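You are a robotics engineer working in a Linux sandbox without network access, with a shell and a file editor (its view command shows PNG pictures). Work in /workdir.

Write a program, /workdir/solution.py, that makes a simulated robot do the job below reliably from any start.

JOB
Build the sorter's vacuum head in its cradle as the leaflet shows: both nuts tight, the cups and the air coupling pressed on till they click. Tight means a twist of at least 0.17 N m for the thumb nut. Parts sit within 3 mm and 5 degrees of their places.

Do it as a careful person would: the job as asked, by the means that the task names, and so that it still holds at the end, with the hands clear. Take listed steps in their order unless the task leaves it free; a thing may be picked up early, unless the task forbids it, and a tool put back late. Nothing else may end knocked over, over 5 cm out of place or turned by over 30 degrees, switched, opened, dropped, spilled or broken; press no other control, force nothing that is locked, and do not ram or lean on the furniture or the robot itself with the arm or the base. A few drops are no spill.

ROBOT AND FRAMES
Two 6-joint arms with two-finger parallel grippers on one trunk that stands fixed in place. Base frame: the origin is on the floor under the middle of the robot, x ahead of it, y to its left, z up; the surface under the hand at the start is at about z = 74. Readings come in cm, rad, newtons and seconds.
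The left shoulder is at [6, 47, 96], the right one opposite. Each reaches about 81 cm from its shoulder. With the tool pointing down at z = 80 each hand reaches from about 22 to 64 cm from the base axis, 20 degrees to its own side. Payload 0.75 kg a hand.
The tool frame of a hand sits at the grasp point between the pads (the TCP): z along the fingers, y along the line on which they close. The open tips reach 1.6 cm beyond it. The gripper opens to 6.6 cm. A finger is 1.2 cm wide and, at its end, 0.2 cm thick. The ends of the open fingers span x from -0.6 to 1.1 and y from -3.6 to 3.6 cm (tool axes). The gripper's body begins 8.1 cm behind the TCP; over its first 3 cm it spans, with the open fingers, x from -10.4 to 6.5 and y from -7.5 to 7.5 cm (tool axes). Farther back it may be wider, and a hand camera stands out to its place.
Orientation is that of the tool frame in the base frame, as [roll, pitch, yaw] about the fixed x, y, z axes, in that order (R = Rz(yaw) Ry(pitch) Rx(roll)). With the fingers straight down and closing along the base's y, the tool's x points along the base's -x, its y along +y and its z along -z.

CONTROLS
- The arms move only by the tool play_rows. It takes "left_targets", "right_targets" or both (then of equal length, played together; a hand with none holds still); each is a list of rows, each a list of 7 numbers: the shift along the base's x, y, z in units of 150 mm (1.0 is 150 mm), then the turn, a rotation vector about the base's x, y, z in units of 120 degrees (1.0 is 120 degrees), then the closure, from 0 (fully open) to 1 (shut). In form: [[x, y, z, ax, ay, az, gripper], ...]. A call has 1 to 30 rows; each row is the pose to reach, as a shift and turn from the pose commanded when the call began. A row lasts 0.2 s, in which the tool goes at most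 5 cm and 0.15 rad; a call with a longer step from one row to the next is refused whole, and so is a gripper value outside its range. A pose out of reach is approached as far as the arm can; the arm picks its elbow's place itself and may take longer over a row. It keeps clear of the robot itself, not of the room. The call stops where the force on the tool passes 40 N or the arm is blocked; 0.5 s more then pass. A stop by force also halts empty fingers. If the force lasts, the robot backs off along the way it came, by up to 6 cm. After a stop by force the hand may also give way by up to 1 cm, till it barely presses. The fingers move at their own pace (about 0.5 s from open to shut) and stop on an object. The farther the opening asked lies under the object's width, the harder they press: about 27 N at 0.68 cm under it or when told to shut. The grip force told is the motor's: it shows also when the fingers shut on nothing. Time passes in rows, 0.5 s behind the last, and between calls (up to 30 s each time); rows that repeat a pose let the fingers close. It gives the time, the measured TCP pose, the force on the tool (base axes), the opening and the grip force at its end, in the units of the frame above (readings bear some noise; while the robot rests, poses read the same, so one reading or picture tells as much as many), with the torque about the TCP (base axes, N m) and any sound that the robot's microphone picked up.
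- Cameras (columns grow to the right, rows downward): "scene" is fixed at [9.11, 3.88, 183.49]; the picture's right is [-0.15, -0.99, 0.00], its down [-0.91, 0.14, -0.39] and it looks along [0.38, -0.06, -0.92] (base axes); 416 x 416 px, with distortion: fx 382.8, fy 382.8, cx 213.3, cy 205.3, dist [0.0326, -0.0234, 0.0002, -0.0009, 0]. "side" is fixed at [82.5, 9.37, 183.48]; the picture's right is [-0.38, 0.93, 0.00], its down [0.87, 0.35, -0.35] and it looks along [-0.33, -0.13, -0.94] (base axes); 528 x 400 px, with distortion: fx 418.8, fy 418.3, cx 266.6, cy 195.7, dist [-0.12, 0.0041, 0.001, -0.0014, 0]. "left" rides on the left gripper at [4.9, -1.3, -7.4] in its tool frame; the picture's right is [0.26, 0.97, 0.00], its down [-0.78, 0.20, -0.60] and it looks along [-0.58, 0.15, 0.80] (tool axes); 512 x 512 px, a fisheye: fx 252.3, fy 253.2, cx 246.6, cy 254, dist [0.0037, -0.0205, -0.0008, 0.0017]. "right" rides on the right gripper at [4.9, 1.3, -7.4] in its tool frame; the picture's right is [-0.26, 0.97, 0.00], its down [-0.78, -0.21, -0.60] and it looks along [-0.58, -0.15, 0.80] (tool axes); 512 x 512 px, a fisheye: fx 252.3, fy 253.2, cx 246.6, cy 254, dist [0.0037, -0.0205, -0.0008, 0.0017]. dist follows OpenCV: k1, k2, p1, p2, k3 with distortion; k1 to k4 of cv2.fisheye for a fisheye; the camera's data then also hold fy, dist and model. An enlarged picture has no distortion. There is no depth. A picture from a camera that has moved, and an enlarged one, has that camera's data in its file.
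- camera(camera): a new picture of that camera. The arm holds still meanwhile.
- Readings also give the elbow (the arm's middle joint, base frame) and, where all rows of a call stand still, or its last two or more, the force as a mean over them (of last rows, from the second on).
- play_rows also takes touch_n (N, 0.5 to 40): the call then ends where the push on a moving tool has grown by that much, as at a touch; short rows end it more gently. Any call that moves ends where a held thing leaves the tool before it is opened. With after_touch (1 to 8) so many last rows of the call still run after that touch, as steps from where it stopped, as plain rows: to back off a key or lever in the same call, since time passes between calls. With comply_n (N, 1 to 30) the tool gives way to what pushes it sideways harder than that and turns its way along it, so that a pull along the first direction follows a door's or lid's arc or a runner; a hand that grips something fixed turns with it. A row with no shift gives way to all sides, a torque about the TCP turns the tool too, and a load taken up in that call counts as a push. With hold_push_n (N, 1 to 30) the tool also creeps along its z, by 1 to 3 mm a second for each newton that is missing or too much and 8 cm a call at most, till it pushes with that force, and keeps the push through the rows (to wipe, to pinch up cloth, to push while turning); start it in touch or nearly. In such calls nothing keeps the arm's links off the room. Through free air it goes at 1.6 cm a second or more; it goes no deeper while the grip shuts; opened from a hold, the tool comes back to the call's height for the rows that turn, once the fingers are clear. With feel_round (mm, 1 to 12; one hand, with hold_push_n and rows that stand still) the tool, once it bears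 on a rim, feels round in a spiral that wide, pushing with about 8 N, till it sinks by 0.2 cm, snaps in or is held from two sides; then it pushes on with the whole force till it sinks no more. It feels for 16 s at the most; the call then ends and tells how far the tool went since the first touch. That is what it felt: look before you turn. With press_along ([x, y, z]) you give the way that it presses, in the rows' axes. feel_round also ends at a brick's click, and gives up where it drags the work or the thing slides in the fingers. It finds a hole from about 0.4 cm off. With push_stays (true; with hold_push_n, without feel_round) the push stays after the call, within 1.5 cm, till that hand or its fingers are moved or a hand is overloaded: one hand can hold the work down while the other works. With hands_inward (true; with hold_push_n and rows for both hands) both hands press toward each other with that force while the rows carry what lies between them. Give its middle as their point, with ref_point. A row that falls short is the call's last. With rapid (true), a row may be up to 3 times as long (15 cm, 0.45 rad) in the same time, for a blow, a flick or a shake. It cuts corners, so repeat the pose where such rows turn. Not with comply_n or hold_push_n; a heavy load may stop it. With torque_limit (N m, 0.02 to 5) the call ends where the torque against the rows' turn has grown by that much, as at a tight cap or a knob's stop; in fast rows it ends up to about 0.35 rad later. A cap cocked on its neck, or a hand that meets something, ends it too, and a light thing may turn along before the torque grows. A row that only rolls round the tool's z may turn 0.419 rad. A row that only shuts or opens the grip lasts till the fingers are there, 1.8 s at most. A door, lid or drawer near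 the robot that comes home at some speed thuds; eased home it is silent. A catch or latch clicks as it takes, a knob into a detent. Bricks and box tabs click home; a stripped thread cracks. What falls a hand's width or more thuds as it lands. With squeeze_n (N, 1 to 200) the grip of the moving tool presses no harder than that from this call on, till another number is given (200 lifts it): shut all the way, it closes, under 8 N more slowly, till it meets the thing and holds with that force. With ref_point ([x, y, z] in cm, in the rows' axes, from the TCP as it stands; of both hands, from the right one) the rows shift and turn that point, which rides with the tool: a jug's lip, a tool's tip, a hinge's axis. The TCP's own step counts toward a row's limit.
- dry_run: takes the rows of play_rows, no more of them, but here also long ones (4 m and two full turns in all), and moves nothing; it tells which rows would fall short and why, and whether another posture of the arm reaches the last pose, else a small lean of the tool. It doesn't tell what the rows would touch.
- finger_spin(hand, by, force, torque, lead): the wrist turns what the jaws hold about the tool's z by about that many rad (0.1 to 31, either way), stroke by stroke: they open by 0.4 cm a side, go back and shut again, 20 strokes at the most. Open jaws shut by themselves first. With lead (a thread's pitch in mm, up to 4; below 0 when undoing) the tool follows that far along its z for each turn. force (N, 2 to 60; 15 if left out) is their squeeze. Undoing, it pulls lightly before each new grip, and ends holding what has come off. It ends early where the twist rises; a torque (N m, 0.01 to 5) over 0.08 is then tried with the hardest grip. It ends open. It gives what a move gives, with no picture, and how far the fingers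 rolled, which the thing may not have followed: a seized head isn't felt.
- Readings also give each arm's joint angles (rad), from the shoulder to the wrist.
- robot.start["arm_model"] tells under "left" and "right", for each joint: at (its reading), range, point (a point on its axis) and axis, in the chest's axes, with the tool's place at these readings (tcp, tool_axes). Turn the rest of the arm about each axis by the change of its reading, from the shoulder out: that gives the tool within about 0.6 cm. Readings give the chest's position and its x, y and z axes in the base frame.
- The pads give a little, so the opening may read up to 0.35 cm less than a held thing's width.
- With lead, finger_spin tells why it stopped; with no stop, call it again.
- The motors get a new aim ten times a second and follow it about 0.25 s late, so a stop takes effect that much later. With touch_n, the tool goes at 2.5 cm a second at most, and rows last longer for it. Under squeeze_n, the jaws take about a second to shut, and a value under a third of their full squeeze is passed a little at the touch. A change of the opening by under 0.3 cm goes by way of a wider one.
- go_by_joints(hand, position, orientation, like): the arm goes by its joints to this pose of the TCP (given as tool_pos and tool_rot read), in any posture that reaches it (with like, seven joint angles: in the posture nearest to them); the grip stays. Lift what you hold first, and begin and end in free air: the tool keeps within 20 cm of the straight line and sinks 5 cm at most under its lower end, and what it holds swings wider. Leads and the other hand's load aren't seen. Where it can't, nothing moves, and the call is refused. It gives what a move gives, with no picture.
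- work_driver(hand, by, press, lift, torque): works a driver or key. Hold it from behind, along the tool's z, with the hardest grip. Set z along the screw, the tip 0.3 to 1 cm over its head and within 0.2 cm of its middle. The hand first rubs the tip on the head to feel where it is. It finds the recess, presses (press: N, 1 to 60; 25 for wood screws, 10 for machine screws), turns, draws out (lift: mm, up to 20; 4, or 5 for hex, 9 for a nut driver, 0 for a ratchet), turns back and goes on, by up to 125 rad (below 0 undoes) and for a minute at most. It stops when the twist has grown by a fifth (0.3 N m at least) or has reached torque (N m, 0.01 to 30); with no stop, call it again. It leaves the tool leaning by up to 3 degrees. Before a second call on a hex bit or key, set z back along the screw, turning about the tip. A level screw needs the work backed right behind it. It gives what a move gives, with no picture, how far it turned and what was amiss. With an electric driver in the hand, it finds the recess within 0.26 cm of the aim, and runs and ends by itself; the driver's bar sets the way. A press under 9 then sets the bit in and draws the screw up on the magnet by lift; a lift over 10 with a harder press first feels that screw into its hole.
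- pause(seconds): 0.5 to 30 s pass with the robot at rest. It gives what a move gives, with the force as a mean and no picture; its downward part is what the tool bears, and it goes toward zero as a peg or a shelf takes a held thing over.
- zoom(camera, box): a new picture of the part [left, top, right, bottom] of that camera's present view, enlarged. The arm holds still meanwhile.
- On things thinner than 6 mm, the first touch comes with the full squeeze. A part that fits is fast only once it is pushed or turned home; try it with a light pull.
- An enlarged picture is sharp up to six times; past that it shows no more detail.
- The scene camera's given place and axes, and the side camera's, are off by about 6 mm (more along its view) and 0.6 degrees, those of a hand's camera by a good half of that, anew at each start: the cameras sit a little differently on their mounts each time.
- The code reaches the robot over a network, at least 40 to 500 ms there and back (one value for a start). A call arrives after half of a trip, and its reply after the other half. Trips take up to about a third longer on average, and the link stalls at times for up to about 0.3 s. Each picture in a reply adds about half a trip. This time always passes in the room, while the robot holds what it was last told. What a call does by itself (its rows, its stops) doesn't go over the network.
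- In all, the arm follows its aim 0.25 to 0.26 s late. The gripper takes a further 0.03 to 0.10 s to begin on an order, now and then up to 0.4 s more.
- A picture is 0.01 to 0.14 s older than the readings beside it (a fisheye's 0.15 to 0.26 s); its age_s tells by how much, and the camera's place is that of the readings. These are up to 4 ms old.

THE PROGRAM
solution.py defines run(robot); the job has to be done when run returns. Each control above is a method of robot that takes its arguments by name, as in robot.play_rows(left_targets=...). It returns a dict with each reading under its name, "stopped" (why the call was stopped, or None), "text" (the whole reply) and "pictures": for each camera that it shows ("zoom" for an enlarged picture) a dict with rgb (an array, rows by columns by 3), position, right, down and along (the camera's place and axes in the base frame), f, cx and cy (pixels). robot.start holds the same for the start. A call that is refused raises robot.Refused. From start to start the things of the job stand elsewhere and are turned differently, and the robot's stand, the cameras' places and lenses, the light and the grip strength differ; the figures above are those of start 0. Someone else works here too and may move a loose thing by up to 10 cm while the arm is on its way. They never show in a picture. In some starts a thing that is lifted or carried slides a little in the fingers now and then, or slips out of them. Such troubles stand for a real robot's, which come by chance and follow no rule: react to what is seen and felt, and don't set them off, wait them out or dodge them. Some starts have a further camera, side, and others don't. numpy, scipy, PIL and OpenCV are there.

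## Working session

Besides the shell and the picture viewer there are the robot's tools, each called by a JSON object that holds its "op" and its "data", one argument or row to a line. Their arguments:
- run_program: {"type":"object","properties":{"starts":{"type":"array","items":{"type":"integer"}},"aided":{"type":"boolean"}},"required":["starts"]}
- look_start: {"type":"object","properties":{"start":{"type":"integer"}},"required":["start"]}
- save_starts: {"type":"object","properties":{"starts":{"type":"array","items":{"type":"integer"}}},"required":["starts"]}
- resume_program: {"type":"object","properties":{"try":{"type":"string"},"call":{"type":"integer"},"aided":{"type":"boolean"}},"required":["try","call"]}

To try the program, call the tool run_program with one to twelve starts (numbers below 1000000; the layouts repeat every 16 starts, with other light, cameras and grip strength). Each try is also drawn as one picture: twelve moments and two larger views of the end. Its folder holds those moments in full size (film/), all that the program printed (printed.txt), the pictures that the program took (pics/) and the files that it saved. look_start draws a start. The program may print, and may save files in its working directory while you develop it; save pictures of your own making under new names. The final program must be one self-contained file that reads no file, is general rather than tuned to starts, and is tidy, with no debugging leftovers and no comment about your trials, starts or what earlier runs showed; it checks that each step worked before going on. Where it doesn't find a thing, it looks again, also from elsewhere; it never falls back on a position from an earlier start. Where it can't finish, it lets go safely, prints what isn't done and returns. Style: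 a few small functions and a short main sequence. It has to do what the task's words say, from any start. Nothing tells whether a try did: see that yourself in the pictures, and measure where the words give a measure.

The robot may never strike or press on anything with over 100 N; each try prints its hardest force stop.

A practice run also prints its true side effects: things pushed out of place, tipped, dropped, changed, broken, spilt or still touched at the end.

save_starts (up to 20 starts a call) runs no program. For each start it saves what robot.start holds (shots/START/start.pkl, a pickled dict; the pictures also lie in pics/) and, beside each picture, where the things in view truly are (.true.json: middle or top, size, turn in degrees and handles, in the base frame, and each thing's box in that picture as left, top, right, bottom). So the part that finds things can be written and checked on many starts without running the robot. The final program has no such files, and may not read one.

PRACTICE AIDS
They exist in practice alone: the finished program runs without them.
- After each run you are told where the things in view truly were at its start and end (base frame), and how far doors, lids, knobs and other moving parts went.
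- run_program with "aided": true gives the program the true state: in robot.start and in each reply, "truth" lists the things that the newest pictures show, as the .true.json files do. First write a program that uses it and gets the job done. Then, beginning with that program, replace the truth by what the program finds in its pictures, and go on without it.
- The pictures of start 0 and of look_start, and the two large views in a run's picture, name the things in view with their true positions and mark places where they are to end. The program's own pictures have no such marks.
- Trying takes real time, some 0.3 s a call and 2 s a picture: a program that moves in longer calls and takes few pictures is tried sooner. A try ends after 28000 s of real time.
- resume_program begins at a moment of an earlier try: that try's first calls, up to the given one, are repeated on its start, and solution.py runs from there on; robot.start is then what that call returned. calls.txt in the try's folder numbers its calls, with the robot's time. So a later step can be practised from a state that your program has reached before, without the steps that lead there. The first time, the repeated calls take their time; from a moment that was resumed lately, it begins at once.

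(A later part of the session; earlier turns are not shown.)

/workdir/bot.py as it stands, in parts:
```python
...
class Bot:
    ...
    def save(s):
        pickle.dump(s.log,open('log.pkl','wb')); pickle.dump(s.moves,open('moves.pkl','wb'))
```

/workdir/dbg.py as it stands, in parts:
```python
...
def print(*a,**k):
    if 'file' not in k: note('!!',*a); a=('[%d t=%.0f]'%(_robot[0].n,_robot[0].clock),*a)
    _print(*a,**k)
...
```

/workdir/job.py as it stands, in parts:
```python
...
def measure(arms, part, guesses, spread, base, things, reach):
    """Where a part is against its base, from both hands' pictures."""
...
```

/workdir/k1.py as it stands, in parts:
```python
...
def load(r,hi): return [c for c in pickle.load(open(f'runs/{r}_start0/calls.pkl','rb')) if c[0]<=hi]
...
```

{"op": "run_program", "data": {
  "starts": [0,1,2,3,4,5]
}}

```text
start 0: the program ran to its end; ended at 712 s after 404 calls; force stops 0; side effects: none; picture: runs/029_start0/film.png
truly, at the start (base frame, cm): manifold block middle [41.1, 28.8, 76.4], turned -159.0 degrees; brass stem middle [63.0, -23.0, 77.3], turned -90.0 degrees; brass stem middle [63.0, -27.5, 77.3], turned -90.0 degrees; brass stem middle [63.0, -32.0, 77.3], turned -90.0 degrees; brass stem middle [63.0, -36.5, 77.3], turned -90.0 degrees; keeper plate middle [63.0, 33.0, 75.8], turned -90.0 degrees; suction cup middle [48.9, -31.8, 75.3], turned -180.0 degrees; suction cup middle [42.6, -8.8, 75.3], turned -57.0 degrees; suction cup middle [68.4, -46.1, 75.3], turned 12.0 degrees; suction cup middle [57.4, -23.7, 75.3], turned 107.0 degrees; thumb nut middle [72.1, -34.2, 75.1], turned 6.0 degrees; thumb nut middle [50.8, 10.0, 75.1], turned 170.0 degrees; air coupling middle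 [43.0, -30.0, 76.1], turned 42.0 degrees
truly, at the end (base frame, cm): manifold block middle [59.1, 0.0, 77.6], turned -90.0 degrees; brass stem middle [57.1, 2.3, 78.9], turned -38.0 degrees; brass stem middle [57.1, -2.3, 78.9], turned -68.0 degrees; brass stem middle [57.1, -6.9, 78.9], turned -57.0 degrees; brass stem middle [57.1, 6.9, 78.9], turned -124.0 degrees; keeper plate middle [57.2, 0.1, 78.0], turned -90.0 degrees; suction cup middle [48.9, -31.8, 75.3], turned -180.0 degrees; suction cup middle [42.6, -8.8, 75.3], turned -57.0 degrees; suction cup middle [68.4, -46.1, 75.3], turned 12.0 degrees; suction cup middle [57.4, -23.7, 75.3], turned 107.0 degrees; thumb nut middle [72.1, -34.2, 75.1], turned 6.0 degrees; thumb nut middle [57.1, 11.8, 80.0], turned -43.0 degrees; air coupling middle [61.5, 0.0, 78.8], turned -178.0 degrees
[287 t=537] the nut has shifted in the fingers
[331 t=598] the nut has shifted in the fingers
[397 t=693] The vacuum head is not finished: the fingers missed the nut.

start 1: the program crashed; ended at 566 s after 264 calls; force stops 0; side effects: vac nut is still touched; picture: runs/029_start1/film.png
truly, at the start (base frame, cm): manifold block middle [38.5, 10.1, 76.4], turned -155.0 degrees; brass stem middle [63.0, -23.0, 77.3], turned -90.0 degrees; brass stem middle [63.0, -27.5, 77.3], turned -90.0 degrees; brass stem middle [63.0, -32.0, 77.3], turned -90.0 degrees; brass stem middle [63.0, -36.5, 77.3], turned -90.0 degrees; keeper plate middle [63.0, 33.0, 75.8], turned -90.0 degrees; suction cup middle [67.9, -15.8, 75.3], turned -117.0 degrees; suction cup middle [48.8, -10.1, 75.3], turned -94.0 degrees; suction cup middle [60.0, -47.9, 75.3], turned -33.0 degrees; suction cup middle [72.5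, -28.1, 75.3], turned -12.0 degrees; thumb nut middle [41.8, -21.5, 75.1], turned -39.0 degrees; thumb nut middle [42.4, -10.4, 75.1], turned -20.0 degrees; air coupling middle [31.7, -29.0, 76.1], turned 118.0 degrees
truly, at the end (base frame, cm): manifold block middle [59.1, 0.0, 77.6], turned -90.0 degrees; brass stem middle [57.1, -6.8, 78.9], turned -79.0 degrees; brass stem middle [57.1, -2.2, 78.9], turned -56.0 degrees; brass stem middle [57.1, 2.3, 78.9], turned -146.0 degrees; brass stem middle [57.1, 6.9, 78.9], turned -129.0 degrees; keeper plate middle [57.0, 0.1, 78.0], turned -90.0 degrees; suction cup middle [67.9, -15.8, 75.3], turned -117.0 degrees; suction cup middle [48.8, -10.1, 75.3], turned -94.0 degrees; suction cup middle [60.0, -47.9, 75.3], turned -33.0 degrees; suction cup middle [72.5, -28.1, 75.3], turned -12.0 degrees; thumb nut middle [41.8, -21.5, 75.1], turned -39.0 degrees; thumb nut middle [54.0, 4.8, 88.8], turned -24.0 degrees; air coupling middle [61.5, 0.0, 78.8], turned -52.0 degrees; leaflet middle [84.6, 6.4, 87.3], turned -84.0 degrees
11, in run
    build(bench)
    ~~~~~^^^^^^^
  File "solution.py", line 1300, in build
    bench.tighten(bench.fit('nut', block, (x, 0, KEEPER_TOP + 0.6)), block)
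                  ~~~~~~~~~^^^^^^^^^^^^^^^^^^^^^^^^^^^^^^^^^^^^^^^^
  File "solution.py", line 1250, in fit
    arm, part = self.move([part] if part in self.things else self.named(name, fixed=False), goal, base)
                ~~~~~~~~~^^^^^^^^^^^^^^^^^^^^^^^^^^^^^^^^^^^^^^^^^^^^^^^^^^^^^^^^^^^^^^^^^^^^^^^^^^^^^^
  File "solution.py", line 1222, in move
    put_down(arm, part, held, stance, self.things)
    ~~~~~~~~^^^^^^^^^^^^^^^^^^^^^^^^^^^^^^^^^^^^^^
  File "solution.py", line 950, in put_down
    bring(arm, part, held, raised(pose, HOVER), things)
    ~~~~~^^^^^^^^^^^^^^^^^^^^^^^^^^^^^^^^^^^^^^^^^^^^^^
  File "solution.py", line 937, in bring
    arm.travel(pose @ inv(held), without(things, part), carry(held, part.points))
    ~~~~~~~~~~^^^^^^^^^^^^^^^^^^^^^^^^^^^^^^^^^^^^^^^^^^^^^^^^^^^^^^^^^^^^^^^^^^^
  File "solution.py", line 700, in travel
    self.swing(*stops[1:])
    ~~~~~~~~~~^^^^^^^^^^^^
  File "solution.py", line 670, in swing
    self.follow([fk(self.hand, q) for a, b in zip(starts, postures) for q in np.linspace(a, b, 200)], 2.6)
    ~~~~~~~~~~~^^^^^^^^^^^^^^^^^^^^^^^^^^^^^^^^^^^^^^^^^^^^^^^^^^^^^^^^^^^^^^^^^^^^^^^^^^^^^^^^^^^^^^^^^^^
  File "solution.py", line 659, in follow
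    stopped = self.play(spaced(path, stride, 0.1))
  File "solution.py", line 654, in play
    self.relax()
    ~~~~~~~~~~^^
  File "solution.py", line 640, in relax
    self.reading = self.robot.go_by_joints(hand=self.hand, position=command[:3, 3].tolist(), like=self.reading[self.hand + '_joint angles'],
                   ~~~~~~~~~~~~~~~~~~~~~~~^^^^^^^^^^^^^^^^^^^^^^^^^^^^^^^^^^^^^^^^^^^^^^^^^^^^^^^^^^^^^^^^^^^^^^^^^^^^^^^^^^^^^^^^^^^^^^^^^^
                                           orientation=Rotation.from_matrix(command[:3, :3]).as_euler('xyz').tolist())
                                           ^^^^^^^^^^^^^^^^^^^^^^^^^^^^^^^^^^^^^^^^^^^^^^^^^^^^^^^^^^^^^^^^^^^^^^^^^^^
  File "solution.py", line 1354, in g
    t=time.time(); out=f(**kw); a=s.t.setdefault(k,[0,0]); a[0]+=1; a[1]+=time.time()-t; s.n+=1; s.clock=out.get('clock',s.clock)
                       ~^^^^^^
           ~~~~~~~~~~~~^^
Refused: it found no way there; nothing moved

start 2: the program ran to its end; ended at 627 s after 383 calls; force stops 1, the hardest at 40 N; side effects: none; picture: runs/029_start2/film.png
truly, at the start (base frame, cm): manifold block middle [47.0, 9.8, 76.4], turned -110.0 degrees; brass stem middle [63.0, -23.0, 77.3], turned -90.0 degrees; brass stem middle [63.0, -27.5, 77.3], turned -90.0 degrees; brass stem middle [63.0, -32.0, 77.3], turned -90.0 degrees; brass stem middle [63.0, -36.5, 77.3], turned -90.0 degrees; keeper plate middle [63.0, 33.0, 75.8], turned -90.0 degrees; suction cup middle [38.0, -9.0, 75.3], turned -85.0 degrees; suction cup middle [44.8, -44.4, 75.3], turned -17.0 degrees; suction cup middle [38.9, -26.4, 75.3], turned 99.0 degrees; suction cup middle [42.4, -18.0, 75.3], turned 173.0 degrees; thumb nut middle [55.3, -45.4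, 75.1], turned 47.0 degrees; thumb nut middle [56.3, -19.9, 75.1], turned -180.0 degrees; air coupling middle [56.2, -25.2, 76.1], turned 108.0 degrees
truly, at the end (base frame, cm): manifold block middle [59.1, 0.1, 77.6], turned -90.0 degrees; brass stem middle [57.0, 7.0, 78.9], turned -11.0 degrees; brass stem middle [57.1, 2.4, 78.9], turned 10.0 degrees; brass stem middle [57.1, -2.2, 78.9], turned -49.0 degrees; brass stem middle [57.1, -6.8, 78.9], turned -69.0 degrees; keeper plate middle [57.1, 0.0, 78.0], turned -90.0 degrees; suction cup middle [38.0, -9.0, 75.3], turned -85.0 degrees; suction cup middle [44.8, -44.4, 75.3], turned -17.0 degrees; suction cup middle [38.9, -26.4, 75.3], turned 99.0 degrees; suction cup middle [42.4, -18.0, 75.3], turned 173.0 degrees; thumb nut middle [41.7, 28.2, 75.2], turned 104.0 degrees; thumb nut middle [56.3, -19.9, 75.1], turned -180.0 degrees; air coupling middle [61.5, 0.1, 78.8], turned -152.0 degrees
[118 t=206] the stem has shifted in the fingers
[311 t=536] the left arm did not get there: out of reach
[316 t=542] the left arm did not get there: stopped in row 5 (left hand): the force on the tool passed its limit at 40 N (the readings are from after the stop); the commanded pose is now the measured one
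[361 t=606] the nut is not where it was
[382 t=622] the nut is not where it was
[383 t=626] The vacuum head is not finished: a nut could not be brought to its place.

start 3: the program ran to its end; ended at 165 s after 119 calls; force stops 0; side effects: none; picture: runs/029_start3/film.png
truly, at the start (base frame, cm): manifold block middle [42.4, 31.0, 76.4], turned -66.0 degrees; brass stem middle [63.0, -23.0, 77.3], turned -90.0 degrees; brass stem middle [63.0, -27.5, 77.3], turned -90.0 degrees; brass stem middle [63.0, -32.0, 77.3], turned -90.0 degrees; brass stem middle [63.0, -36.5, 77.3], turned -90.0 degrees; keeper plate middle [63.0, 33.0, 75.8], turned -90.0 degrees; suction cup middle [42.4, -5.2, 75.3], turned 123.0 degrees; suction cup middle [69.0, -16.0, 75.3], turned -117.0 degrees; suction cup middle [51.1, -1.8, 75.3], turned -162.0 degrees; suction cup middle [55.3, -42.3, 75.3], turned 101.0 degrees; thumb nut middle [55.6, -31.5, 75.1], turned -156.0 degrees; thumb nut middle [44.5, -42.0, 75.1], turned -74.0 degrees; air coupling middle [63.6, -49.9, 76.1], turned 63.0 degrees
truly, at the end (base frame, cm): manifold block middle [59.0, 0.0, 77.6], turned -90.0 degrees; brass stem middle [63.0, -23.0, 77.3], turned -90.0 degrees; brass stem middle [63.0, -27.5, 77.3], turned -90.0 degrees; brass stem middle [63.0, -32.0, 77.3], turned -90.0 degrees; brass stem middle [63.0, -36.5, 77.3], turned -90.0 degrees; keeper plate middle [63.0, 33.0, 75.8], turned -90.0 degrees; suction cup middle [42.4, -5.2, 75.3], turned 123.0 degrees; suction cup middle [69.0, -16.0, 75.3], turned -117.0 degrees; suction cup middle [51.1, -1.8, 75.3], turned -162.0 degrees; suction cup middle [55.3, -42.3, 75.3], turned 101.0 degrees; thumb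 nut middle [55.6, -31.5, 75.1], turned -156.0 degrees; thumb nut middle [44.5, -42.0, 75.1], turned -74.0 degrees; air coupling middle [63.6, -49.9, 76.1], turned 63.0 degrees
[74 t=129] the right arm did not get there: stopped in row 22 (right hand): the arm was blocked; the commanded pose is now the measured one
[76 t=132] the right arm did not get there: stopped in row 9 (right hand): the arm was blocked; the commanded pose is now the measured one
[97 t=146] the right arm did not get there: stopped in row 14 (right hand): the arm was blocked; the commanded pose is now the measured one
[118 t=161] the right arm did not get there: stopped in row 15 (right hand): the arm was blocked; the commanded pose is now the measured one
[119 t=164] The vacuum head is not finished: a coupling could not be brought to its place.

start 4: the program crashed; ended at 495 s after 264 calls; force stops 0; side effects: vac nut is still touched; picture: runs/029_start4/film.png
truly, at the start (base frame, cm): manifold block middle [44.0, 20.1, 76.4], turned -160.0 degrees; brass stem middle [63.0, -23.0, 77.3], turned -90.0 degrees; brass stem middle [63.0, -27.5, 77.3], turned -90.0 degrees; brass stem middle [63.0, -32.0, 77.3], turned -90.0 degrees; brass stem middle [63.0, -36.5, 77.3], turned -90.0 degrees; keeper plate middle [63.0, 33.0, 75.8], turned -90.0 degrees; suction cup middle [46.5, -1.4, 75.3], turned -42.0 degrees; suction cup middle [51.8, -7.1, 75.3], turned 40.0 degrees; suction cup middle [44.5, -40.3, 75.3], turned 83.0 degrees; suction cup middle [42.0, -12.6, 75.3], turned -170.0 degrees; thumb nut middle [51.8, -35.8, 75.1], turned 129.0 degrees; thumb nut middle [37.7, -28.7, 75.1], turned -159.0 degrees; air coupling middle [56.0, -30.8, 76.1], turned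 78.0 degrees
truly, at the end (base frame, cm): manifold block middle [59.1, -0.1, 77.6], turned -90.0 degrees; brass stem middle [57.1, 6.8, 78.9], turned 1.0 degrees; brass stem middle [57.0, 2.2, 78.9], turned -35.0 degrees; brass stem middle [57.0, -2.4, 78.9], turned -56.0 degrees; brass stem middle [57.0, -7.0, 78.9], turned -56.0 degrees; keeper plate middle [57.1, -0.1, 78.0], turned -90.0 degrees; suction cup middle [46.5, -1.4, 75.3], turned -42.0 degrees; suction cup middle [51.8, -7.1, 75.3], turned 40.0 degrees; suction cup middle [44.5, -40.3, 75.3], turned 83.0 degrees; suction cup middle [42.0, -12.6, 75.3], turned -170.0 degrees; thumb nut middle [51.2, 7.4, 84.5], turned -178.0 degrees; thumb nut middle [37.7, -28.7, 75.1], turned -159.0 degrees; air coupling middle [61.5, -0.1, 78.8], turned -162.0 degrees; leaflet middle [81.9, 1.0, 87.3], turned -91.0 degrees
11, in run
    build(bench)
    ~~~~~^^^^^^^
  File "solution.py", line 1300, in build
    bench.tighten(bench.fit('nut', block, (x, 0, KEEPER_TOP + 0.6)), block)
                  ~~~~~~~~~^^^^^^^^^^^^^^^^^^^^^^^^^^^^^^^^^^^^^^^^
  File "solution.py", line 1250, in fit
    arm, part = self.move([part] if part in self.things else self.named(name, fixed=False), goal, base)
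                ~~~~~~~~~^^^^^^^^^^^^^^^^^^^^^^^^^^^^^^^^^^^^^^^^^^^^^^^^^^^^^^^^^^^^^^^^^^^^^^^^^^^^^^
  File "solution.py", line 1222, in move
    put_down(arm, part, held, stance, self.things)
    ~~~~~~~~^^^^^^^^^^^^^^^^^^^^^^^^^^^^^^^^^^^^^^
  File "solution.py", line 950, in put_down
    bring(arm, part, held, raised(pose, HOVER), things)
    ~~~~~^^^^^^^^^^^^^^^^^^^^^^^^^^^^^^^^^^^^^^^^^^^^^^
  File "solution.py", line 937, in bring
    arm.travel(pose @ inv(held), without(things, part), carry(held, part.points))
    ~~~~~~~~~~^^^^^^^^^^^^^^^^^^^^^^^^^^^^^^^^^^^^^^^^^^^^^^^^^^^^^^^^^^^^^^^^^^^
  File "solution.py", line 700, in travel
    self.swing(*stops[1:])
    ~~~~~~~~~~^^^^^^^^^^^^
  File "solution.py", line 670, in swing
    self.follow([fk(self.hand, q) for a, b in zip(starts, postures) for q in np.linspace(a, b, 200)], 2.6)
    ~~~~~~~~~~~^^^^^^^^^^^^^^^^^^^^^^^^^^^^^^^^^^^^^^^^^^^^^^^^^^^^^^^^^^^^^^^^^^^^^^^^^^^^^^^^^^^^^^^^^^^
  File "solution.py", line 659, in follow
    stopped = self.play(spaced(path, stride, 0.1))
  File "solution.py", line 654, in play
    self.relax()
    ~~~~~~~~~~^^
  File "solution.py", line 640, in relax
    self.reading = self.robot.go_by_joints(hand=self.hand, position=command[:3, 3].tolist(), like=self.reading[self.hand + '_joint angles'],
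                   ~~~~~~~~~~~~~~~~~~~~~~~^^^^^^^^^^^^^^^^^^^^^^^^^^^^^^^^^^^^^^^^^^^^^^^^^^^^^^^^^^^^^^^^^^^^^^^^^^^^^^^^^^^^^^^^^^^^^^^^^^
                                           orientation=Rotation.from_matrix(command[:3, :3]).as_euler('xyz').tolist())
                                           ^^^^^^^^^^^^^^^^^^^^^^^^^^^^^^^^^^^^^^^^^^^^^^^^^^^^^^^^^^^^^^^^^^^^^^^^^^^
  File "solution.py", line 1354, in g
    t=time.time(); out=f(**kw); a=s.t.setdefault(k,[0,0]); a[0]+=1; a[1]+=time.time()-t; s.n+=1; s.clock=out.get('clock',s.clock)
                       ~^^^^^^
           ~~~~~~~~~~~~^^
Refused: it found no way there; nothing moved

start 5: the program crashed; ended at 545 s after 349 calls; force stops 0; side effects: vac nut is still touched; picture: runs/029_start5/film.png
truly, at the start (base frame, cm): manifold block middle [41.5, 30.0, 76.4], turned 61.0 degrees; brass stem middle [63.0, -23.0, 77.3], turned -90.0 degrees; brass stem middle [63.0, -27.5, 77.3], turned -90.0 degrees; brass stem middle [63.0, -32.0, 77.3], turned -90.0 degrees; brass stem middle [63.0, -36.5, 77.3], turned -90.0 degrees; keeper plate middle [63.0, 33.0, 75.8], turned -90.0 degrees; suction cup middle [48.1, -19.4, 75.3], turned -18.0 degrees; suction cup middle [41.7, -45.2, 75.3], turned -107.0 degrees; suction cup middle [40.8, -10.7, 75.3], turned 96.0 degrees; suction cup middle [49.7, -33.8, 75.3], turned -75.0 degrees; thumb nut middle [46.1, -40.0, 75.1], turned -41.0 degrees; thumb nut middle [46.1, -13.1, 75.1], turned 159.0 degrees; air coupling middle [55.4, -43.4, 76.1], turned 148.0 degrees
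truly, at the end (base frame, cm): manifold block middle [59.1, 0.0, 77.6], turned -90.0 degrees; brass stem middle [57.1, 7.0, 78.9], turned -11.0 degrees; brass stem middle [57.1, 2.4, 78.9], turned -39.0 degrees; brass stem middle [57.1, -2.2, 78.9], turned -58.0 degrees; brass stem middle [57.1, -6.8, 78.9], turned -56.0 degrees; keeper plate middle [57.1, 0.1, 78.0], turned -90.0 degrees; suction cup middle [48.1, -19.4, 75.3], turned -18.0 degrees; suction cup middle [41.7, -45.2, 75.3], turned -107.0 degrees; suction cup middle [40.8, -10.7, 75.3], turned 96.0 degrees; suction cup middle [49.7, -33.8, 75.3], turned -75.0 degrees; thumb nut middle [46.1, -40.0, 75.1], turned -41.0 degrees; thumb nut middle [49.5, 4.0, 81.4], turned 152.0 degrees; air coupling middle [61.5, 0.0, 78.8], turned 79.0 degrees; leaflet middle [84.4, -0.6, 87.3], turned -88.0 degrees
11, in run
    build(bench)
    ~~~~~^^^^^^^
  File "solution.py", line 1300, in build
    bench.tighten(bench.fit('nut', block, (x, 0, KEEPER_TOP + 0.6)), block)
                  ~~~~~~~~~^^^^^^^^^^^^^^^^^^^^^^^^^^^^^^^^^^^^^^^^
  File "solution.py", line 1250, in fit
    arm, part = self.move([part] if part in self.things else self.named(name, fixed=False), goal, base)
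                ~~~~~~~~~^^^^^^^^^^^^^^^^^^^^^^^^^^^^^^^^^^^^^^^^^^^^^^^^^^^^^^^^^^^^^^^^^^^^^^^^^^^^^^
  File "solution.py", line 1222, in move
    put_down(arm, part, held, stance, self.things)
    ~~~~~~~~^^^^^^^^^^^^^^^^^^^^^^^^^^^^^^^^^^^^^^
  File "solution.py", line 950, in put_down
    bring(arm, part, held, raised(pose, HOVER), things)
    ~~~~~^^^^^^^^^^^^^^^^^^^^^^^^^^^^^^^^^^^^^^^^^^^^^^
  File "solution.py", line 937, in bring
    arm.travel(pose @ inv(held), without(things, part), carry(held, part.points))
    ~~~~~~~~~~^^^^^^^^^^^^^^^^^^^^^^^^^^^^^^^^^^^^^^^^^^^^^^^^^^^^^^^^^^^^^^^^^^^
  File "solution.py", line 700, in travel
    self.swing(*stops[1:])
    ~~~~~~~~~~^^^^^^^^^^^^
  File "solution.py", line 670, in swing
    self.follow([fk(self.hand, q) for a, b in zip(starts, postures) for q in np.linspace(a, b, 200)], 2.6)
    ~~~~~~~~~~~^^^^^^^^^^^^^^^^^^^^^^^^^^^^^^^^^^^^^^^^^^^^^^^^^^^^^^^^^^^^^^^^^^^^^^^^^^^^^^^^^^^^^^^^^^^
  File "solution.py", line 659, in follow
    stopped = self.play(spaced(path, stride, 0.1))
  File "solution.py", line 654, in play
    self.relax()
    ~~~~~~~~~~^^
  File "solution.py", line 640, in relax
    self.reading = self.robot.go_by_joints(hand=self.hand, position=command[:3, 3].tolist(), like=self.reading[self.hand + '_joint angles'],
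                   ~~~~~~~~~~~~~~~~~~~~~~~^^^^^^^^^^^^^^^^^^^^^^^^^^^^^^^^^^^^^^^^^^^^^^^^^^^^^^^^^^^^^^^^^^^^^^^^^^^^^^^^^^^^^^^^^^^^^^^^^^
                                           orientation=Rotation.from_matrix(command[:3, :3]).as_euler('xyz').tolist())
                                           ^^^^^^^^^^^^^^^^^^^^^^^^^^^^^^^^^^^^^^^^^^^^^^^^^^^^^^^^^^^^^^^^^^^^^^^^^^^
  File "solution.py", line 1354, in g
    t=time.time(); out=f(**kw); a=s.t.setdefault(k,[0,0]); a[0]+=1; a[1]+=time.time()-t; s.n+=1; s.clock=out.get('clock',s.clock)
                       ~^^^^^^
           ~~~~~~~~~~~~^^
Refused: it found no way there; nothing moved
```

```bash
cd /workdir; cat > lg.sh <<'E'
#!/bin/bash
# lg.sh run from to [grep -v pattern]
awk -v a=$2 -v b=$3 '$1>=a && $1<=b' runs/$1/log.txt | grep -v "${4:- found \|   base\| sight \|heard snap$}" | cut -c1-${W:-190}
E
chmod +x lg.sh; grep -h 'pressed\|line_up\|seated\|near' runs/029_start[0125]/log.txt runs/029_start4/log.txt | awk '$1<232' > /tmp/x; ./lg.sh 029_start1 70 270 ' found \|   base\| sight \|heard snap$\| down \| shut \|==\|inspect'
```

```text
  71  147 seated block 0.94 [0.05 -0.05 -0.01 | 0.2 -0.1 -0.0]
  71  147 route coupling [ 31.5 -28.2  74. ] right tilt 45 [31. 45. 91.  8. 89.  8.] -> [61.2   0.45 76.61] [  44.   64.   45.  -21.   28. -152.] True 3.0
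  87  191 line_up 0.66 [-0.13 -0.04 -0.10 | 0.3 0.9 0.0]
  89  196 near r [-0.04 0.07 -0.00 | -0.0 -0.0 -0.3] F [-12  -2   2] w 1.67 
  91  200 pressed r [0.29 0.02 -0.14 | -0.2 -0.8 -0.3] F [-2 -1 -2] w 1.67 went: [0.13, 0.12, -0.09] / heard: snap / stopped in row 3 (right): SANK
  97  206 seated coupling 0.79 [-0.01 0.01 -0.08 | -0.1 0.2 -0.0]
  97  206 route stem [ 62.5 -36.5  74.4] right tilt 50 [  -5.   63.   51.   51.   79. -112.] -> [56.79  7.34 75.93] [46. 66. 41.  7. 23. -9.] True 3.3
 112  246 line_up 0.86 [-0.30 0.02 0.07 | -0.1 -0.1 0.0]
 114  251 near r [0.01 0.04 -0.01 | 0.1 0.2 0.1] F [-14  -2   2] w 0.65 
 116  256 pressed r [0.24 0.06 0.19 | 0.2 0.1 -0.0] F [-11  -1  -1] w 0.65 
 122  262 seated stem 0.96 [0.00 -0.02 0.04 | -0.1 0.3 0.0]
 122  262 route stem [ 62.5 -32.   74.4] right tilt 40 [   2.   59.   53.   43.   72. -104.] -> [56.8   2.74 75.94] [ 43.  62.  46.   8.  33. -12.] True 2.6
 135  296 line_up 0.90 [-0.40 0.01 -0.40 | 0.5 -0.4 -0.0]
 137  301 near r [0.04 -0.02 0.06 | 0.3 -0.1 -0.0] F [-13   0   1] w 0.68 
 139  305 pressed r [0.30 0.00 0.09 | 0.1 -0.6 -0.2] F [-6  0  0] w 0.68 
 145  311 seated stem 0.90 [0.05 -0.04 0.03 | -0.1 -0.2 0.0]
 145  311 route stem [ 62.5 -27.4  74.4] right tilt 30 [19. 43. 81.  1. 25. -2.] -> [56.81 -1.86 75.95] [42. 59. 46. -2. 44.  3.] True 2.1
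 159  345 line_up 0.86 [-0.17 -0.03 -0.02 | -0.2 -2.4 0.0]
 161  350 near r [0.00 0.08 -0.03 | -0.1 0.2 -0.0] F [-13  -1   0] w 0.68 
 163  355 pressed r [0.30 -0.01 0.89 | -0.1 -0.5 -0.3] F [ 1  0 -1] w 0.68 
 169  361 seated stem 0.86 [0.01 0.05 0.05 | 0.6 -0.1 -0.0]
 169  361 route stem [ 62.6 -22.8  74.4] right tilt 25 [ 22.  49.  69.   5.  38. -12.] -> [56.82 -6.46 75.96] [38. 55. 54.  1. 46. -2.] True 2.0
 184  394 line_up 0.84 [-0.14 -0.03 -0.15 | 0.1 -1.5 0.0]
 186  399 near r [0.10 -0.06 0.03 | 0.1 -0.0 0.0] F [-12   0   1] w 0.68 
 188  403 pressed r [0.83 0.02 1.66 | 0.4 -1.9 -0.1] F [-5  0 -2] w 0.68 
 192  406 line_up 0.83 [-0.10 0.05 0.18 | 0.0 1.6 0.0]
 194  411 near r [0.26 -0.02 0.25 | -0.0 -0.7 0.2] F [-10   1   1] w 0.68 
 196  430 pressed r [0.91 -0.08 1.46 | -0.5 -2.9 -0.4] F [-3  0 -1] w 0.68 went: [0.05, -0.01, -0.41]
 200  433 line_up 0.85 [-0.12 0.01 0.41 | 0.4 2.0 -0.0]
 202  438 near r [-0.03 -0.06 -0.06 | -0.3 -0.1 -0.1] F [-11  -1   2] w 0.68 
 204  443 pressed r [0.49 -0.04 1.77 | -0.4 -1.3 -0.1] F [3 0 1] w 0.68 
 208  446 line_up 0.87 [-0.36 -0.01 0.05 | -0.1 5.1 0.0]
 211  449 line_up 0.93 [0.04 0.02 0.00 | 0.0 0.0 -0.0]
 213  454 near r [0.08 0.04 0.07 | -0.0 -0.4 0.0] F [-10  -1   1] w 0.68 
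 215  459 pressed r [0.44 0.03 0.68 | -0.1 -1.7 -0.1] F [-2 -1 -2] w 0.68 went: [-0.01, 0.0, -1.11] / stopped in row 3 (right): SANK
 221  465 seated stem 0.76 [-0.02 0.00 0.11 | 0.1 0.2 0.0]
 221  465 route keeper [63.  33.  75.6] left tilt 33 [  5.  63.  49. -34.  75. -74.] -> [56.8   0.44 77.75] [ -28.   61.   48.  -34.   59. -103.] True 4.3
 236  503 line_up 0.95 [0.05 -0.13 -0.47 | -0.9 2.9 -0.3]
 238  508 near l [-0.09 -0.03 -0.08 | -0.3 0.1 -0.4] F [-11  -3   1] w 2.94 
 240  514 pressed l [0.18 0.01 2.25 | -0.6 -0.9 -0.4] F [-1  1  3] w 2.94 
 246  520 seated keeper 0.92 [-0.01 -0.08 -0.17 | 0.0 -0.1 -0.0]
 246  520 route nut [42.5 -9.6 74. ] left tilt 30 [-57.  62.  50.  -3.  39.   5.] -> [56.77 12.24 78.82] [-35.  44.  75.   5.  31.  -9.] True 2.1
 261  560 line_up 0.27 [-0.00 0.03 -0.02 | 1.1 -1.4 -0.0]
 263  566 times {'go_by_joints': (19, 30), 'play_rows': (168, 458), 'zoom': (54, 72), 'camera': (22, 37)} real 637 cpu 38
```

```bash
cd /workdir && for s in 0 2 4 5; do echo "-- $s"; grep 'near\|pressed' runs/029_start$s/log.txt | sed 's/ | .*\] F.* w [0-9.]* */] /; s/ stopped in row . (.*): //' | awk '{$1="";$2="";$4="";print}' | paste - - | cut -c1-150; done; grep -h 'seated\|shifted' runs/029_start[0245]/log.txt | cut -c10-80 | sort | awk '{print}' | head -50
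```

```text
-- 0
  near  [-0.19 0.24 -0.06]	  pressed  [0.20 0.16 0.18]
  near  [-0.12 -0.04 0.09]	  pressed  [0.12 0.02 0.02] went: [0.05, 0.04, -0.08] / heard: snap /SANK
  near  [0.12 0.01 0.15]	  pressed  [0.41 -0.05 1.64]
  near  [0.14 -0.20 0.09]	  pressed  [0.25 -0.07 0.64] went: [-0.11, -0.09, -1.19] /SANK
  near  [-0.23 -0.21 -0.11]	  pressed  [0.33 -0.05 0.05]
  near  [0.11 0.09 0.08]	  pressed  [0.39 -0.07 0.47]
  near  [0.06 0.04 -0.04]	  pressed  [0.61 0.01 1.63]
  near  [-0.10 0.17 -0.11]	  pressed  [0.08 0.08 -0.08] went: [-0.24, 0.0, -0.1]
  near  [0.01 0.16 0.05]	  pressed  [0.72 0.17 4.08]
  near  [0.10 -0.03 -0.02]	  pressed  [0.26 -0.19 4.30] went: [-0.09, -0.01, -0.03]
  near  [0.13 0.06 0.24]	  pressed  [0.56 0.01 4.22]
  near  [-0.05 -0.11 0.03]	  pressed  [0.13 -0.18 0.51] went: [-0.1, 0.06, -1.88] /SANK
  near  [-0.02 0.09 -0.00]	  pressed  [0.78 0.03 0.80]
  near  [-0.34 0.08 -0.34]	  pressed  [0.08 0.00 -0.20] went: [0.06, -0.15, -1.1] /SANK
-- 2
  near  [-0.17 0.05 -0.15]	  pressed  [0.12 0.17 0.17]
  near  [-0.01 -0.06 -0.04]	  pressed  [0.26 -0.19 0.04] went: [0.04, 0.04, -0.08] / heard: snap /SANK
  near  [-0.04 -0.24 -0.09]	  pressed  [0.29 0.03 1.02]
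  near  [0.07 -0.03 0.04]	  pressed  [0.32 -0.00 0.96]
  near  [-0.21 0.03 -0.18]	  pressed  [0.33 -0.02 -0.00]
  near  [0.02 -0.25 -0.01]	  pressed  [0.87 -0.14 1.74]
  near  [0.04 0.08 0.14]	  pressed  [0.75 0.15 1.88] went: [-0.03, 0.09, -0.18]
  near  [-0.12 -0.12 -0.05]	  pressed  [0.33 -0.10 -0.02]
  near  [-0.02 0.18 -0.17]	  pressed  [0.26 0.09 2.69]
-- 4
  near  [-0.26 -0.00 -0.06]	  pressed  [0.09 0.13 -0.05]
  near  [0.08 -0.16 0.12]	  pressed  [0.11 0.04 -0.08] went: [0.0, 0.0, -0.09] / heard: snap /SANK
  near  [-0.03 -0.08 -0.15]	  pressed  [0.26 -0.01 0.06]
  near  [-0.18 0.06 -0.13]	  pressed  [0.48 -0.03 1.74]
  near  [0.14 0.08 0.10]	  pressed  [0.05 -0.09 -0.01] went: [-0.27, -0.4, -1.85] /SANK
  near  [-0.14 0.02 0.02]	  pressed  [0.12 -0.00 0.66]
  near  [-0.00 -0.08 0.00]	  pressed  [0.38 -0.06 0.60]
  near  [0.12 0.01 -0.13]	  pressed  [0.42 0.01 2.20]
-- 5
  near  [-0.15 0.10 -0.05]	  pressed  [0.24 0.15 -0.00]
  near  [-0.14 0.03 -0.01]	  pressed  [0.39 -0.03 -0.01] went: [0.12, 0.13, -0.09] / heard: snap /SANK
  near  [0.17 -0.29 0.09]	  pressed  [0.94 -0.21 2.15]
  near  [0.03 -0.16 -0.01]	  pressed  [-0.22 -0.28 -0.09] went: [-0.39, -0.44, -1.2] /SANK
  near  [-0.00 -0.01 0.03]	  pressed  [0.40 -0.05 -0.02]
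  near  [-0.03 -0.08 -0.01]	  pressed  [0.35 -0.04 -0.03]
  near  [0.02 0.08 -0.03]	  pressed  [1.01 -0.01 1.55]
  near  [0.11 -0.01 0.11]	  pressed  [0.41 0.05 0.38] went: [0.02, 0.07, -1.38] /SANK
  near  [0.08 -0.03 0.10]	  pressed  [0.19 0.01 2.32]
 !! the nut has shifted in the fingers
 !! the nut has shifted in the fingers
 !! the stem has shifted in the fingers
 !! the stem has shifted in the fingers
 seated block 0.84 [-0.02 -0.09 -0.11 | -0.1 -0.1 0.0]
 seated block 0.85 [-0.09 0.04 -0.06 | -0.3 0.0 0.0]
 seated block 0.90 [0.03 -0.08 -0.04 | 0.0 0.0 -0.0]
 seated block 0.93 [-0.06 -0.08 0.02 | 0.1 -0.2 -0.0]
 seated coupling 0.72 [-0.02 0.01 -0.08 | 0.1 0.3 -0.0]
 seated coupling 0.73 [0.01 0.00 -0.07 | 0.0 -0.1 0.0]
 seated coupling 0.78 [0.00 -0.02 -0.06 | -0.1 -0.0 0.0]
 seated coupling 0.86 [-0.00 -0.00 -0.09 | -0.3 0.1 0.0]
 seated keeper 0.87 [-0.14 -0.04 -0.15 | -1.6 0.1 0.1]
 seated keeper 0.89 [0.01 -0.02 -0.18 | -0.8 0.1 0.1]
 seated keeper 0.90 [0.02 -0.02 -0.18 | -1.1 0.1 0.2]
 seated keeper 0.90 [0.05 -0.01 -0.20 | -1.5 0.1 0.0]
 seated nut 0.52 [-0.01 0.02 -0.03 | 0.9 0.4 0.0]
 seated stem 0.82 [-0.00 0.02 -0.02 | -0.2 0.0 -0.0]
 seated stem 0.84 [-0.01 0.02 -0.01 | -0.2 0.2 -0.0]
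 seated stem 0.85 [0.02 -0.05 0.02 | -0.4 0.2 -0.0]
 seated stem 0.86 [-0.00 -0.01 -0.02 | -0.2 -0.1 -0.0]
 seated stem 0.86 [0.02 -0.03 0.03 | -0.2 0.1 0.0]
 seated stem 0.87 [0.02 -0.02 -0.02 | -0.4 -0.0 -0.0]
 seated stem 0.88 [-0.00 0.00 0.03 | -0.2 0.0 -0.0]
 seated stem 0.88 [0.02 -0.03 -0.02 | -0.5 0.1 0.0]
 seated stem 0.89 [-0.00 0.01 -0.01 | 0.1 -0.1 -0.0]
 seated stem 0.92 [-0.00 0.00 -0.01 | -0.2 0.2 0.0]
 seated stem 0.92 [-0.01 0.01 0.03 | -0.1 0.3 0.0]
 seated stem 0.92 [-0.02 0.01 -0.03 | -0.4 0.2 -0.0]
 seated stem 0.92 [0.17 0.17 -0.10 | -0.1 -0.2 0.0]
 seated stem 0.93 [0.01 0.00 -0.02 | -0.3 0.1 -0.0]
 seated stem 0.94 [-0.01 0.00 -0.01 | -0.0 0.2 -0.0]
 seated stem 0.96 [0.01 0.00 -0.00 | -0.1 0.2 0.0]
```

```bash
cd /workdir && ./lg.sh 029_start2 105 119; ./lg.sh 029_start3 66 77; python - <<'E'
from PIL import Image
import glob
fs=[sorted(glob.glob('runs/029_start%d/o*measure.jpg'%s))[-1] for s in (1,4)]+glob.glob('runs/029_start2/o011*measure.jpg')
print(fs)
im=Image.new('RGB',(1024,512*len(fs)))
for i,f in enumerate(fs): im.paste(Image.open(f),(0,512*i))
im.save('pics/a.png')
E
```

```text
 105  179 shut r [0.10 0.01 -0.01 | -0.0 0.1 -0.1] F [-9 -6  3] w 0.65 
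 110  192 line_up 0.40 [0.14 0.28 0.12 | -1.5 -3.9 -0.0]
 114  201 put r [0.02 0.02 0.01 | 0.0 -0.3 0.2] F [-10  -6   4] w 0.65 
 118  206 !! the stem has shifted in the fingers
  70  114 seated block 0.94 [-0.07 0.05 -0.02 | 0.1 -0.1 -0.1]
  70  114 == done block real 145
  70  114 route coupling [ 64.1 -50.9  74. ] right tilt 45 [ -18.   61.   56.   49.   70. -108.] -> [61.59 -0.27 76.6 ] [40. 64. 45. -0. 26.  0.] True 3.0
  74  129 !! the right arm did not get there: stopped in row 22 (right hand): the arm was blocked; the commanded pose is now the measured one
  76  132 !! the right arm did not get there: stopped in row 9 (right hand): the arm was blocked; the commanded pose is now the measured one
['runs/029_start1/o0261_measure.jpg', 'runs/029_start4/o0261_measure.jpg', 'runs/029_start2/o0110_measure.jpg']
```

View /workdir/pics/a.png

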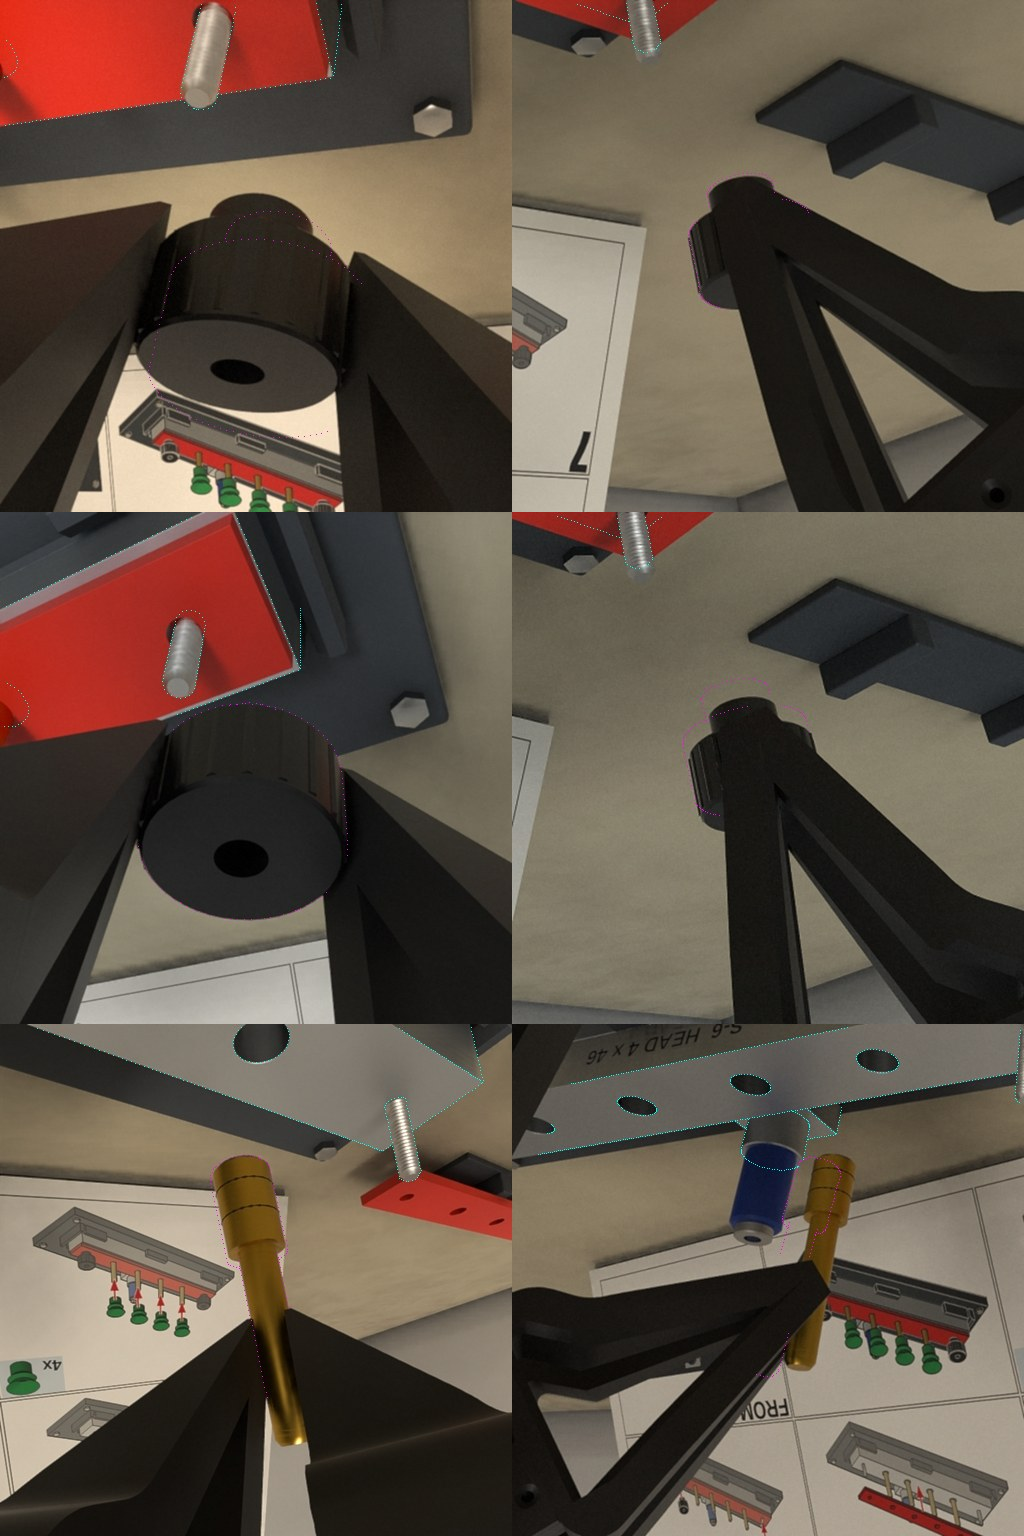

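```bash
cd /workdir && W=230 ./lg.sh 029_start2 262 383;  W=200 ./lg.sh 029_start0 352 400; python - <<'E'
import pickle,numpy as np
np.set_printoptions(precision=2,suppress=True,linewidth=170)
L=pickle.load(open('runs/029_start3/calls.pkl','rb'))
for n,k,kw,out in L:
    if 71<=n<=77:
        if k in('play_rows','go_by_joints'): print(n,k,len(kw.get('right_targets',[])),out['clock'],np.degrees(out['right_joint angles']).round(1),out['right_tool_pos'],out['right_wrist_force'],out['right_elbow'])
E
```

```text
 265  449 line_up 0.88 [0.10 -0.40 -0.21 | -0.6 0.3 -1.5]
 267  452 near l [-0.02 0.18 -0.17 | -0.2 0.0 0.3] F [-8 -2  1] w 2.94 
 269  457 pressed l [0.26 0.09 2.69 | -0.2 -1.1 -0.1] F [-4  0  1] w 2.94 
 275  461 seated keeper 0.89 [0.01 -0.02 -0.18 | -0.8 0.1 0.1]
 275  461 == done keeper real 543
 275  461 route nut [ 55.6 -45.5  74. ] right tilt 0 [ 2. 44. 80. -0. 56.  2.] -> [39.  0. 74.] [55. 61. 46. -0. 73.  5.] False 3.4
 279  478 inspect nut [-0.43 -0.19 -0.03 | -0.0 -0.0 0.0] 0.67^ 0.64^ 0.29L 0.28L 0.26U spot 0.88
 283  483 down r [-0.10 -0.01 -0.07 | 0.1 0.2 -0.2] F [ 3 -1  3] w 3.87 
 284  484 shut r [-0.09 -0.02 -0.11 | 0.1 0.1 -0.2] F [ 2 -1  7] w 2.39 
 288  493 put r [-0.28 0.03 0.09 | 0.1 0.2 0.2] F [-1 -2  8] w 2.39 
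 292  498 route nut [39.  0. 74.] left tilt 15 [-54.  49.  72.  -2.  45.   7.] -> [57.02 11.72 78.81] [-34.  55.  50.  -2.  61.   7.] True 1.8
 297  513 inspect nut [-0.07 0.36 0.03 | 0.0 -0.0 -0.0] 0.77^ 0.73^ 0.20L 0.22L 0.13U spot 0.90
 301  518 down l [-0.08 -0.09 0.20 | -0.1 0.2 -0.1] F [-1 -2  3] w 3.9 
 302  519 shut l [-0.05 -0.13 0.16 | -0.3 -0.0 -0.1] F [ 1 -1  6] w 2.21 
 308  531 line_up 0.36 [-0.09 0.06 -0.12 | 0.6 -1.1 -0.0]
 311  536 !! the left arm did not get there: out of reach
 316  542 !! the left arm did not get there: stopped in row 5 (left hand): the force on the tool passed its limit at 40 N (the readings are from after the stop); the commanded pose is now the measured one
 338  556 route nut [48.9  4.  74. ] left tilt 15 [-45.  56.  58.  -2.  52.   6.] -> [57.02 11.72 78.81] [-34.  55.  50.  -2.  61.   7.] True 1.8
 341  569 inspect nut [0.56 -0.81 1.26 | -103.1 39.1 103.1] 0.26^ 0.23^ 0.60L 0.23L 0.23U spot 0.84
 341  569 route nut [49.46  3.19 75.26] left tilt 35 [-46.  46.  85.  11.  14. -15.] -> [57.02 11.72 78.81] [-19.  63.  50. -59.  70. -75.] True 3.0
 343  571 inspect nut [-0.08 0.15 -0.01 | -0.0 -0.0 -0.2] 0.75L 0.31^ 0.72L 0.64L 0.30U spot 0.89
 343  571 route nut [49.38  3.34 75.25] left tilt 10 [-45.  58.  53.   1.  59.  -4.] -> [40.78 27.67 75.27] [-24.  35.  99.  -8.  53. 146.] False 4.6
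 345  578 inspect nut [0.04 -0.10 0.01 | 0.1 0.1 0.6] 0.59L 0.29^ 0.54L 0.19L 0.24U spot 0.86
 349  583 down l [-0.22 0.23 -0.31 | 0.4 0.5 0.0] F [-5  6  1] w 3.9 
 350  584 shut l [-0.20 0.20 -0.32 | 0.3 0.5 0.3] F [-8  7  3] w 2.21 
 354  593 put l [-0.02 0.06 -0.03 | -0.2 -0.3 -0.3] F [ 1 -2  5] w 2.21 
 358  598 route nut [40.78 27.67 75.27] left tilt 40 [-17.  54.  72. -20.  89. -25.] -> [57.02 11.72 78.81] [-20.  62.  49. -54.  70. 100.] True 2.6
 361  606 inspect nut [0.04 -0.02 0.00 | 0.0 -0.0 -0.9] 0.47L 0.37^ 0.13L 0.33L 0.18U spot 0.86
 361  606 !! the nut is not where it was
 380  612 route nut [42.1 27.8 74. ] left tilt 15 [-24.  27. 117. -21.  26.  54.] -> [57.02 11.72 78.81] [-34.  55.  50.  -2.  61.   7.] True 1.9
 382  622 inspect nut [-1.41 0.06 1.27 | -10.3 89.6 10.2] 0.25^ 0.31^ 0.48L 0.29L 0.23U spot 0.81
 382  622 !! the nut is not where it was
 383  626 !! The vacuum head is not finished: a nut could not be brought to its place.
 383  626 times {'go_by_joints': (23, 23), 'play_rows': (225, 506), 'zoom': (107, 87), 'camera': (28, 35)} real 713 cpu 63
 353  613 route nut [51.5 10.7 74. ] left tilt 15 [-42.  53.  64.  13.  53. -49.] -> [57.2  11.9  78.73] [-34.  55.  50.  -2.  60.   7.] True 1.9
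 356  629 inspect nut [-0.23 -0.25 -0.01 | 0.0 -0.0 0.0] 0.72^ 0.71^ 0.14L 0.14L 0.20U spot 0.74
 360  634 down l [0.06 -0.05 0.13 | -0.4 -0.3 0.2] F [-2  1  2] w 3.9 
 361  636 shut l [0.06 -0.05 0.11 | -0.4 -0.3 0.3] F [-2  2  3] w 2.31 
 367  648 line_up 0.48 [-0.23 -0.12 -0.38 | 0.7 -0.6 -0.0]
 369  651 near l [-0.02 0.09 -0.00 | -0.1 -0.2 0.1] F [-11   0   1] w 2.31 
 371  655 pressed l [0.78 0.03 0.80 | -0.3 -2.1 0.1] F [13  1  1] w 2.28 
 375  657 line_up 0.47 [0.06 0.03 0.11 | 0.1 2.8 -0.0]
 377  661 near l [-0.34 0.08 -0.34 | -0.1 0.4 0.3] F [-10   0   3] w 2.28 
 379  665 pressed l [0.08 0.00 -0.20 | 0.2 -0.5 -0.3] F [ 4 -1  5] w 2.26 went: [0.06, -0.15, -1.1] / stopped in row 3 (left): SANK
 385  669 seated nut 0.52 [-0.01 0.02 -0.03 | 0.9 0.4 0.0]
 392  682 straddle l [-0.10 0.00 -0.48 | 0.1 0.1 -0.2] F [ 1 -1  2] w 3.46 
 394  688 stroke 0 twist 0.03 l [0.11 -0.02 -0.47 | -0.1 0.1 0.1] F [ 3 -2  0] w 2.08 
 397  693 !! The vacuum head is not finished: the fingers missed the nut.
 397  693 times {'go_by_joints': (26, 40), 'play_rows': (243, 640), 'zoom': (96, 92), 'camera': (32, 43)} real 867 cpu 52
71 play_rows 0 121.3 [43.1 28.1  0.  91.6 -0.7 39.2  1.2] [44.59, -11.16, 86.17] [-2.4, -1.8, 1.4] [20.21, -33.81, 119.7]
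72 play_rows 0 123.5 [43.1 28.1  0.  91.6 -0.7 39.1  1.2] [44.59, -11.15, 86.17] [-1.3, -1.5, 1.3] [20.21, -33.81, 119.7]
73 play_rows 22 128.5 [ -15.7   51.8    0.    58.8   44.7   71.5 -101.4] [64.06, -49.45, 84.48] [9.7, -2.7, -1.7] [32.19, -54.39, 109.89]
74 go_by_joints 0 129.3 [ -15.7   51.8    0.    58.8   44.7   71.4 -101.5] [64.06, -49.45, 84.47] [2.5, -0.5, -0.5] [32.19, -54.39, 109.89]
75 play_rows 22 131.6 [-18.2  25.8   0.   77.2  31.8  77.2 -72.4] [55.01, -52.28, 96.56] [-7.2, 2.1, -0.5] [23.5, -52.69, 120.41]
76 go_by_joints 0 132.3 [-18.2  25.9   0.   77.   31.7  77.2 -72.5] [55.13, -52.34, 96.56] [5.3, -2.4, 1.0] [23.5, -52.79, 120.39]
77 play_rows 16 136.2 [-24.9 -41.    0.  124.1  -1.   90.3   1.2] [21.15, -54.42, 106.29] [2.4, -0.5, 2.5] [-7.8, -40.6, 122.5]
```

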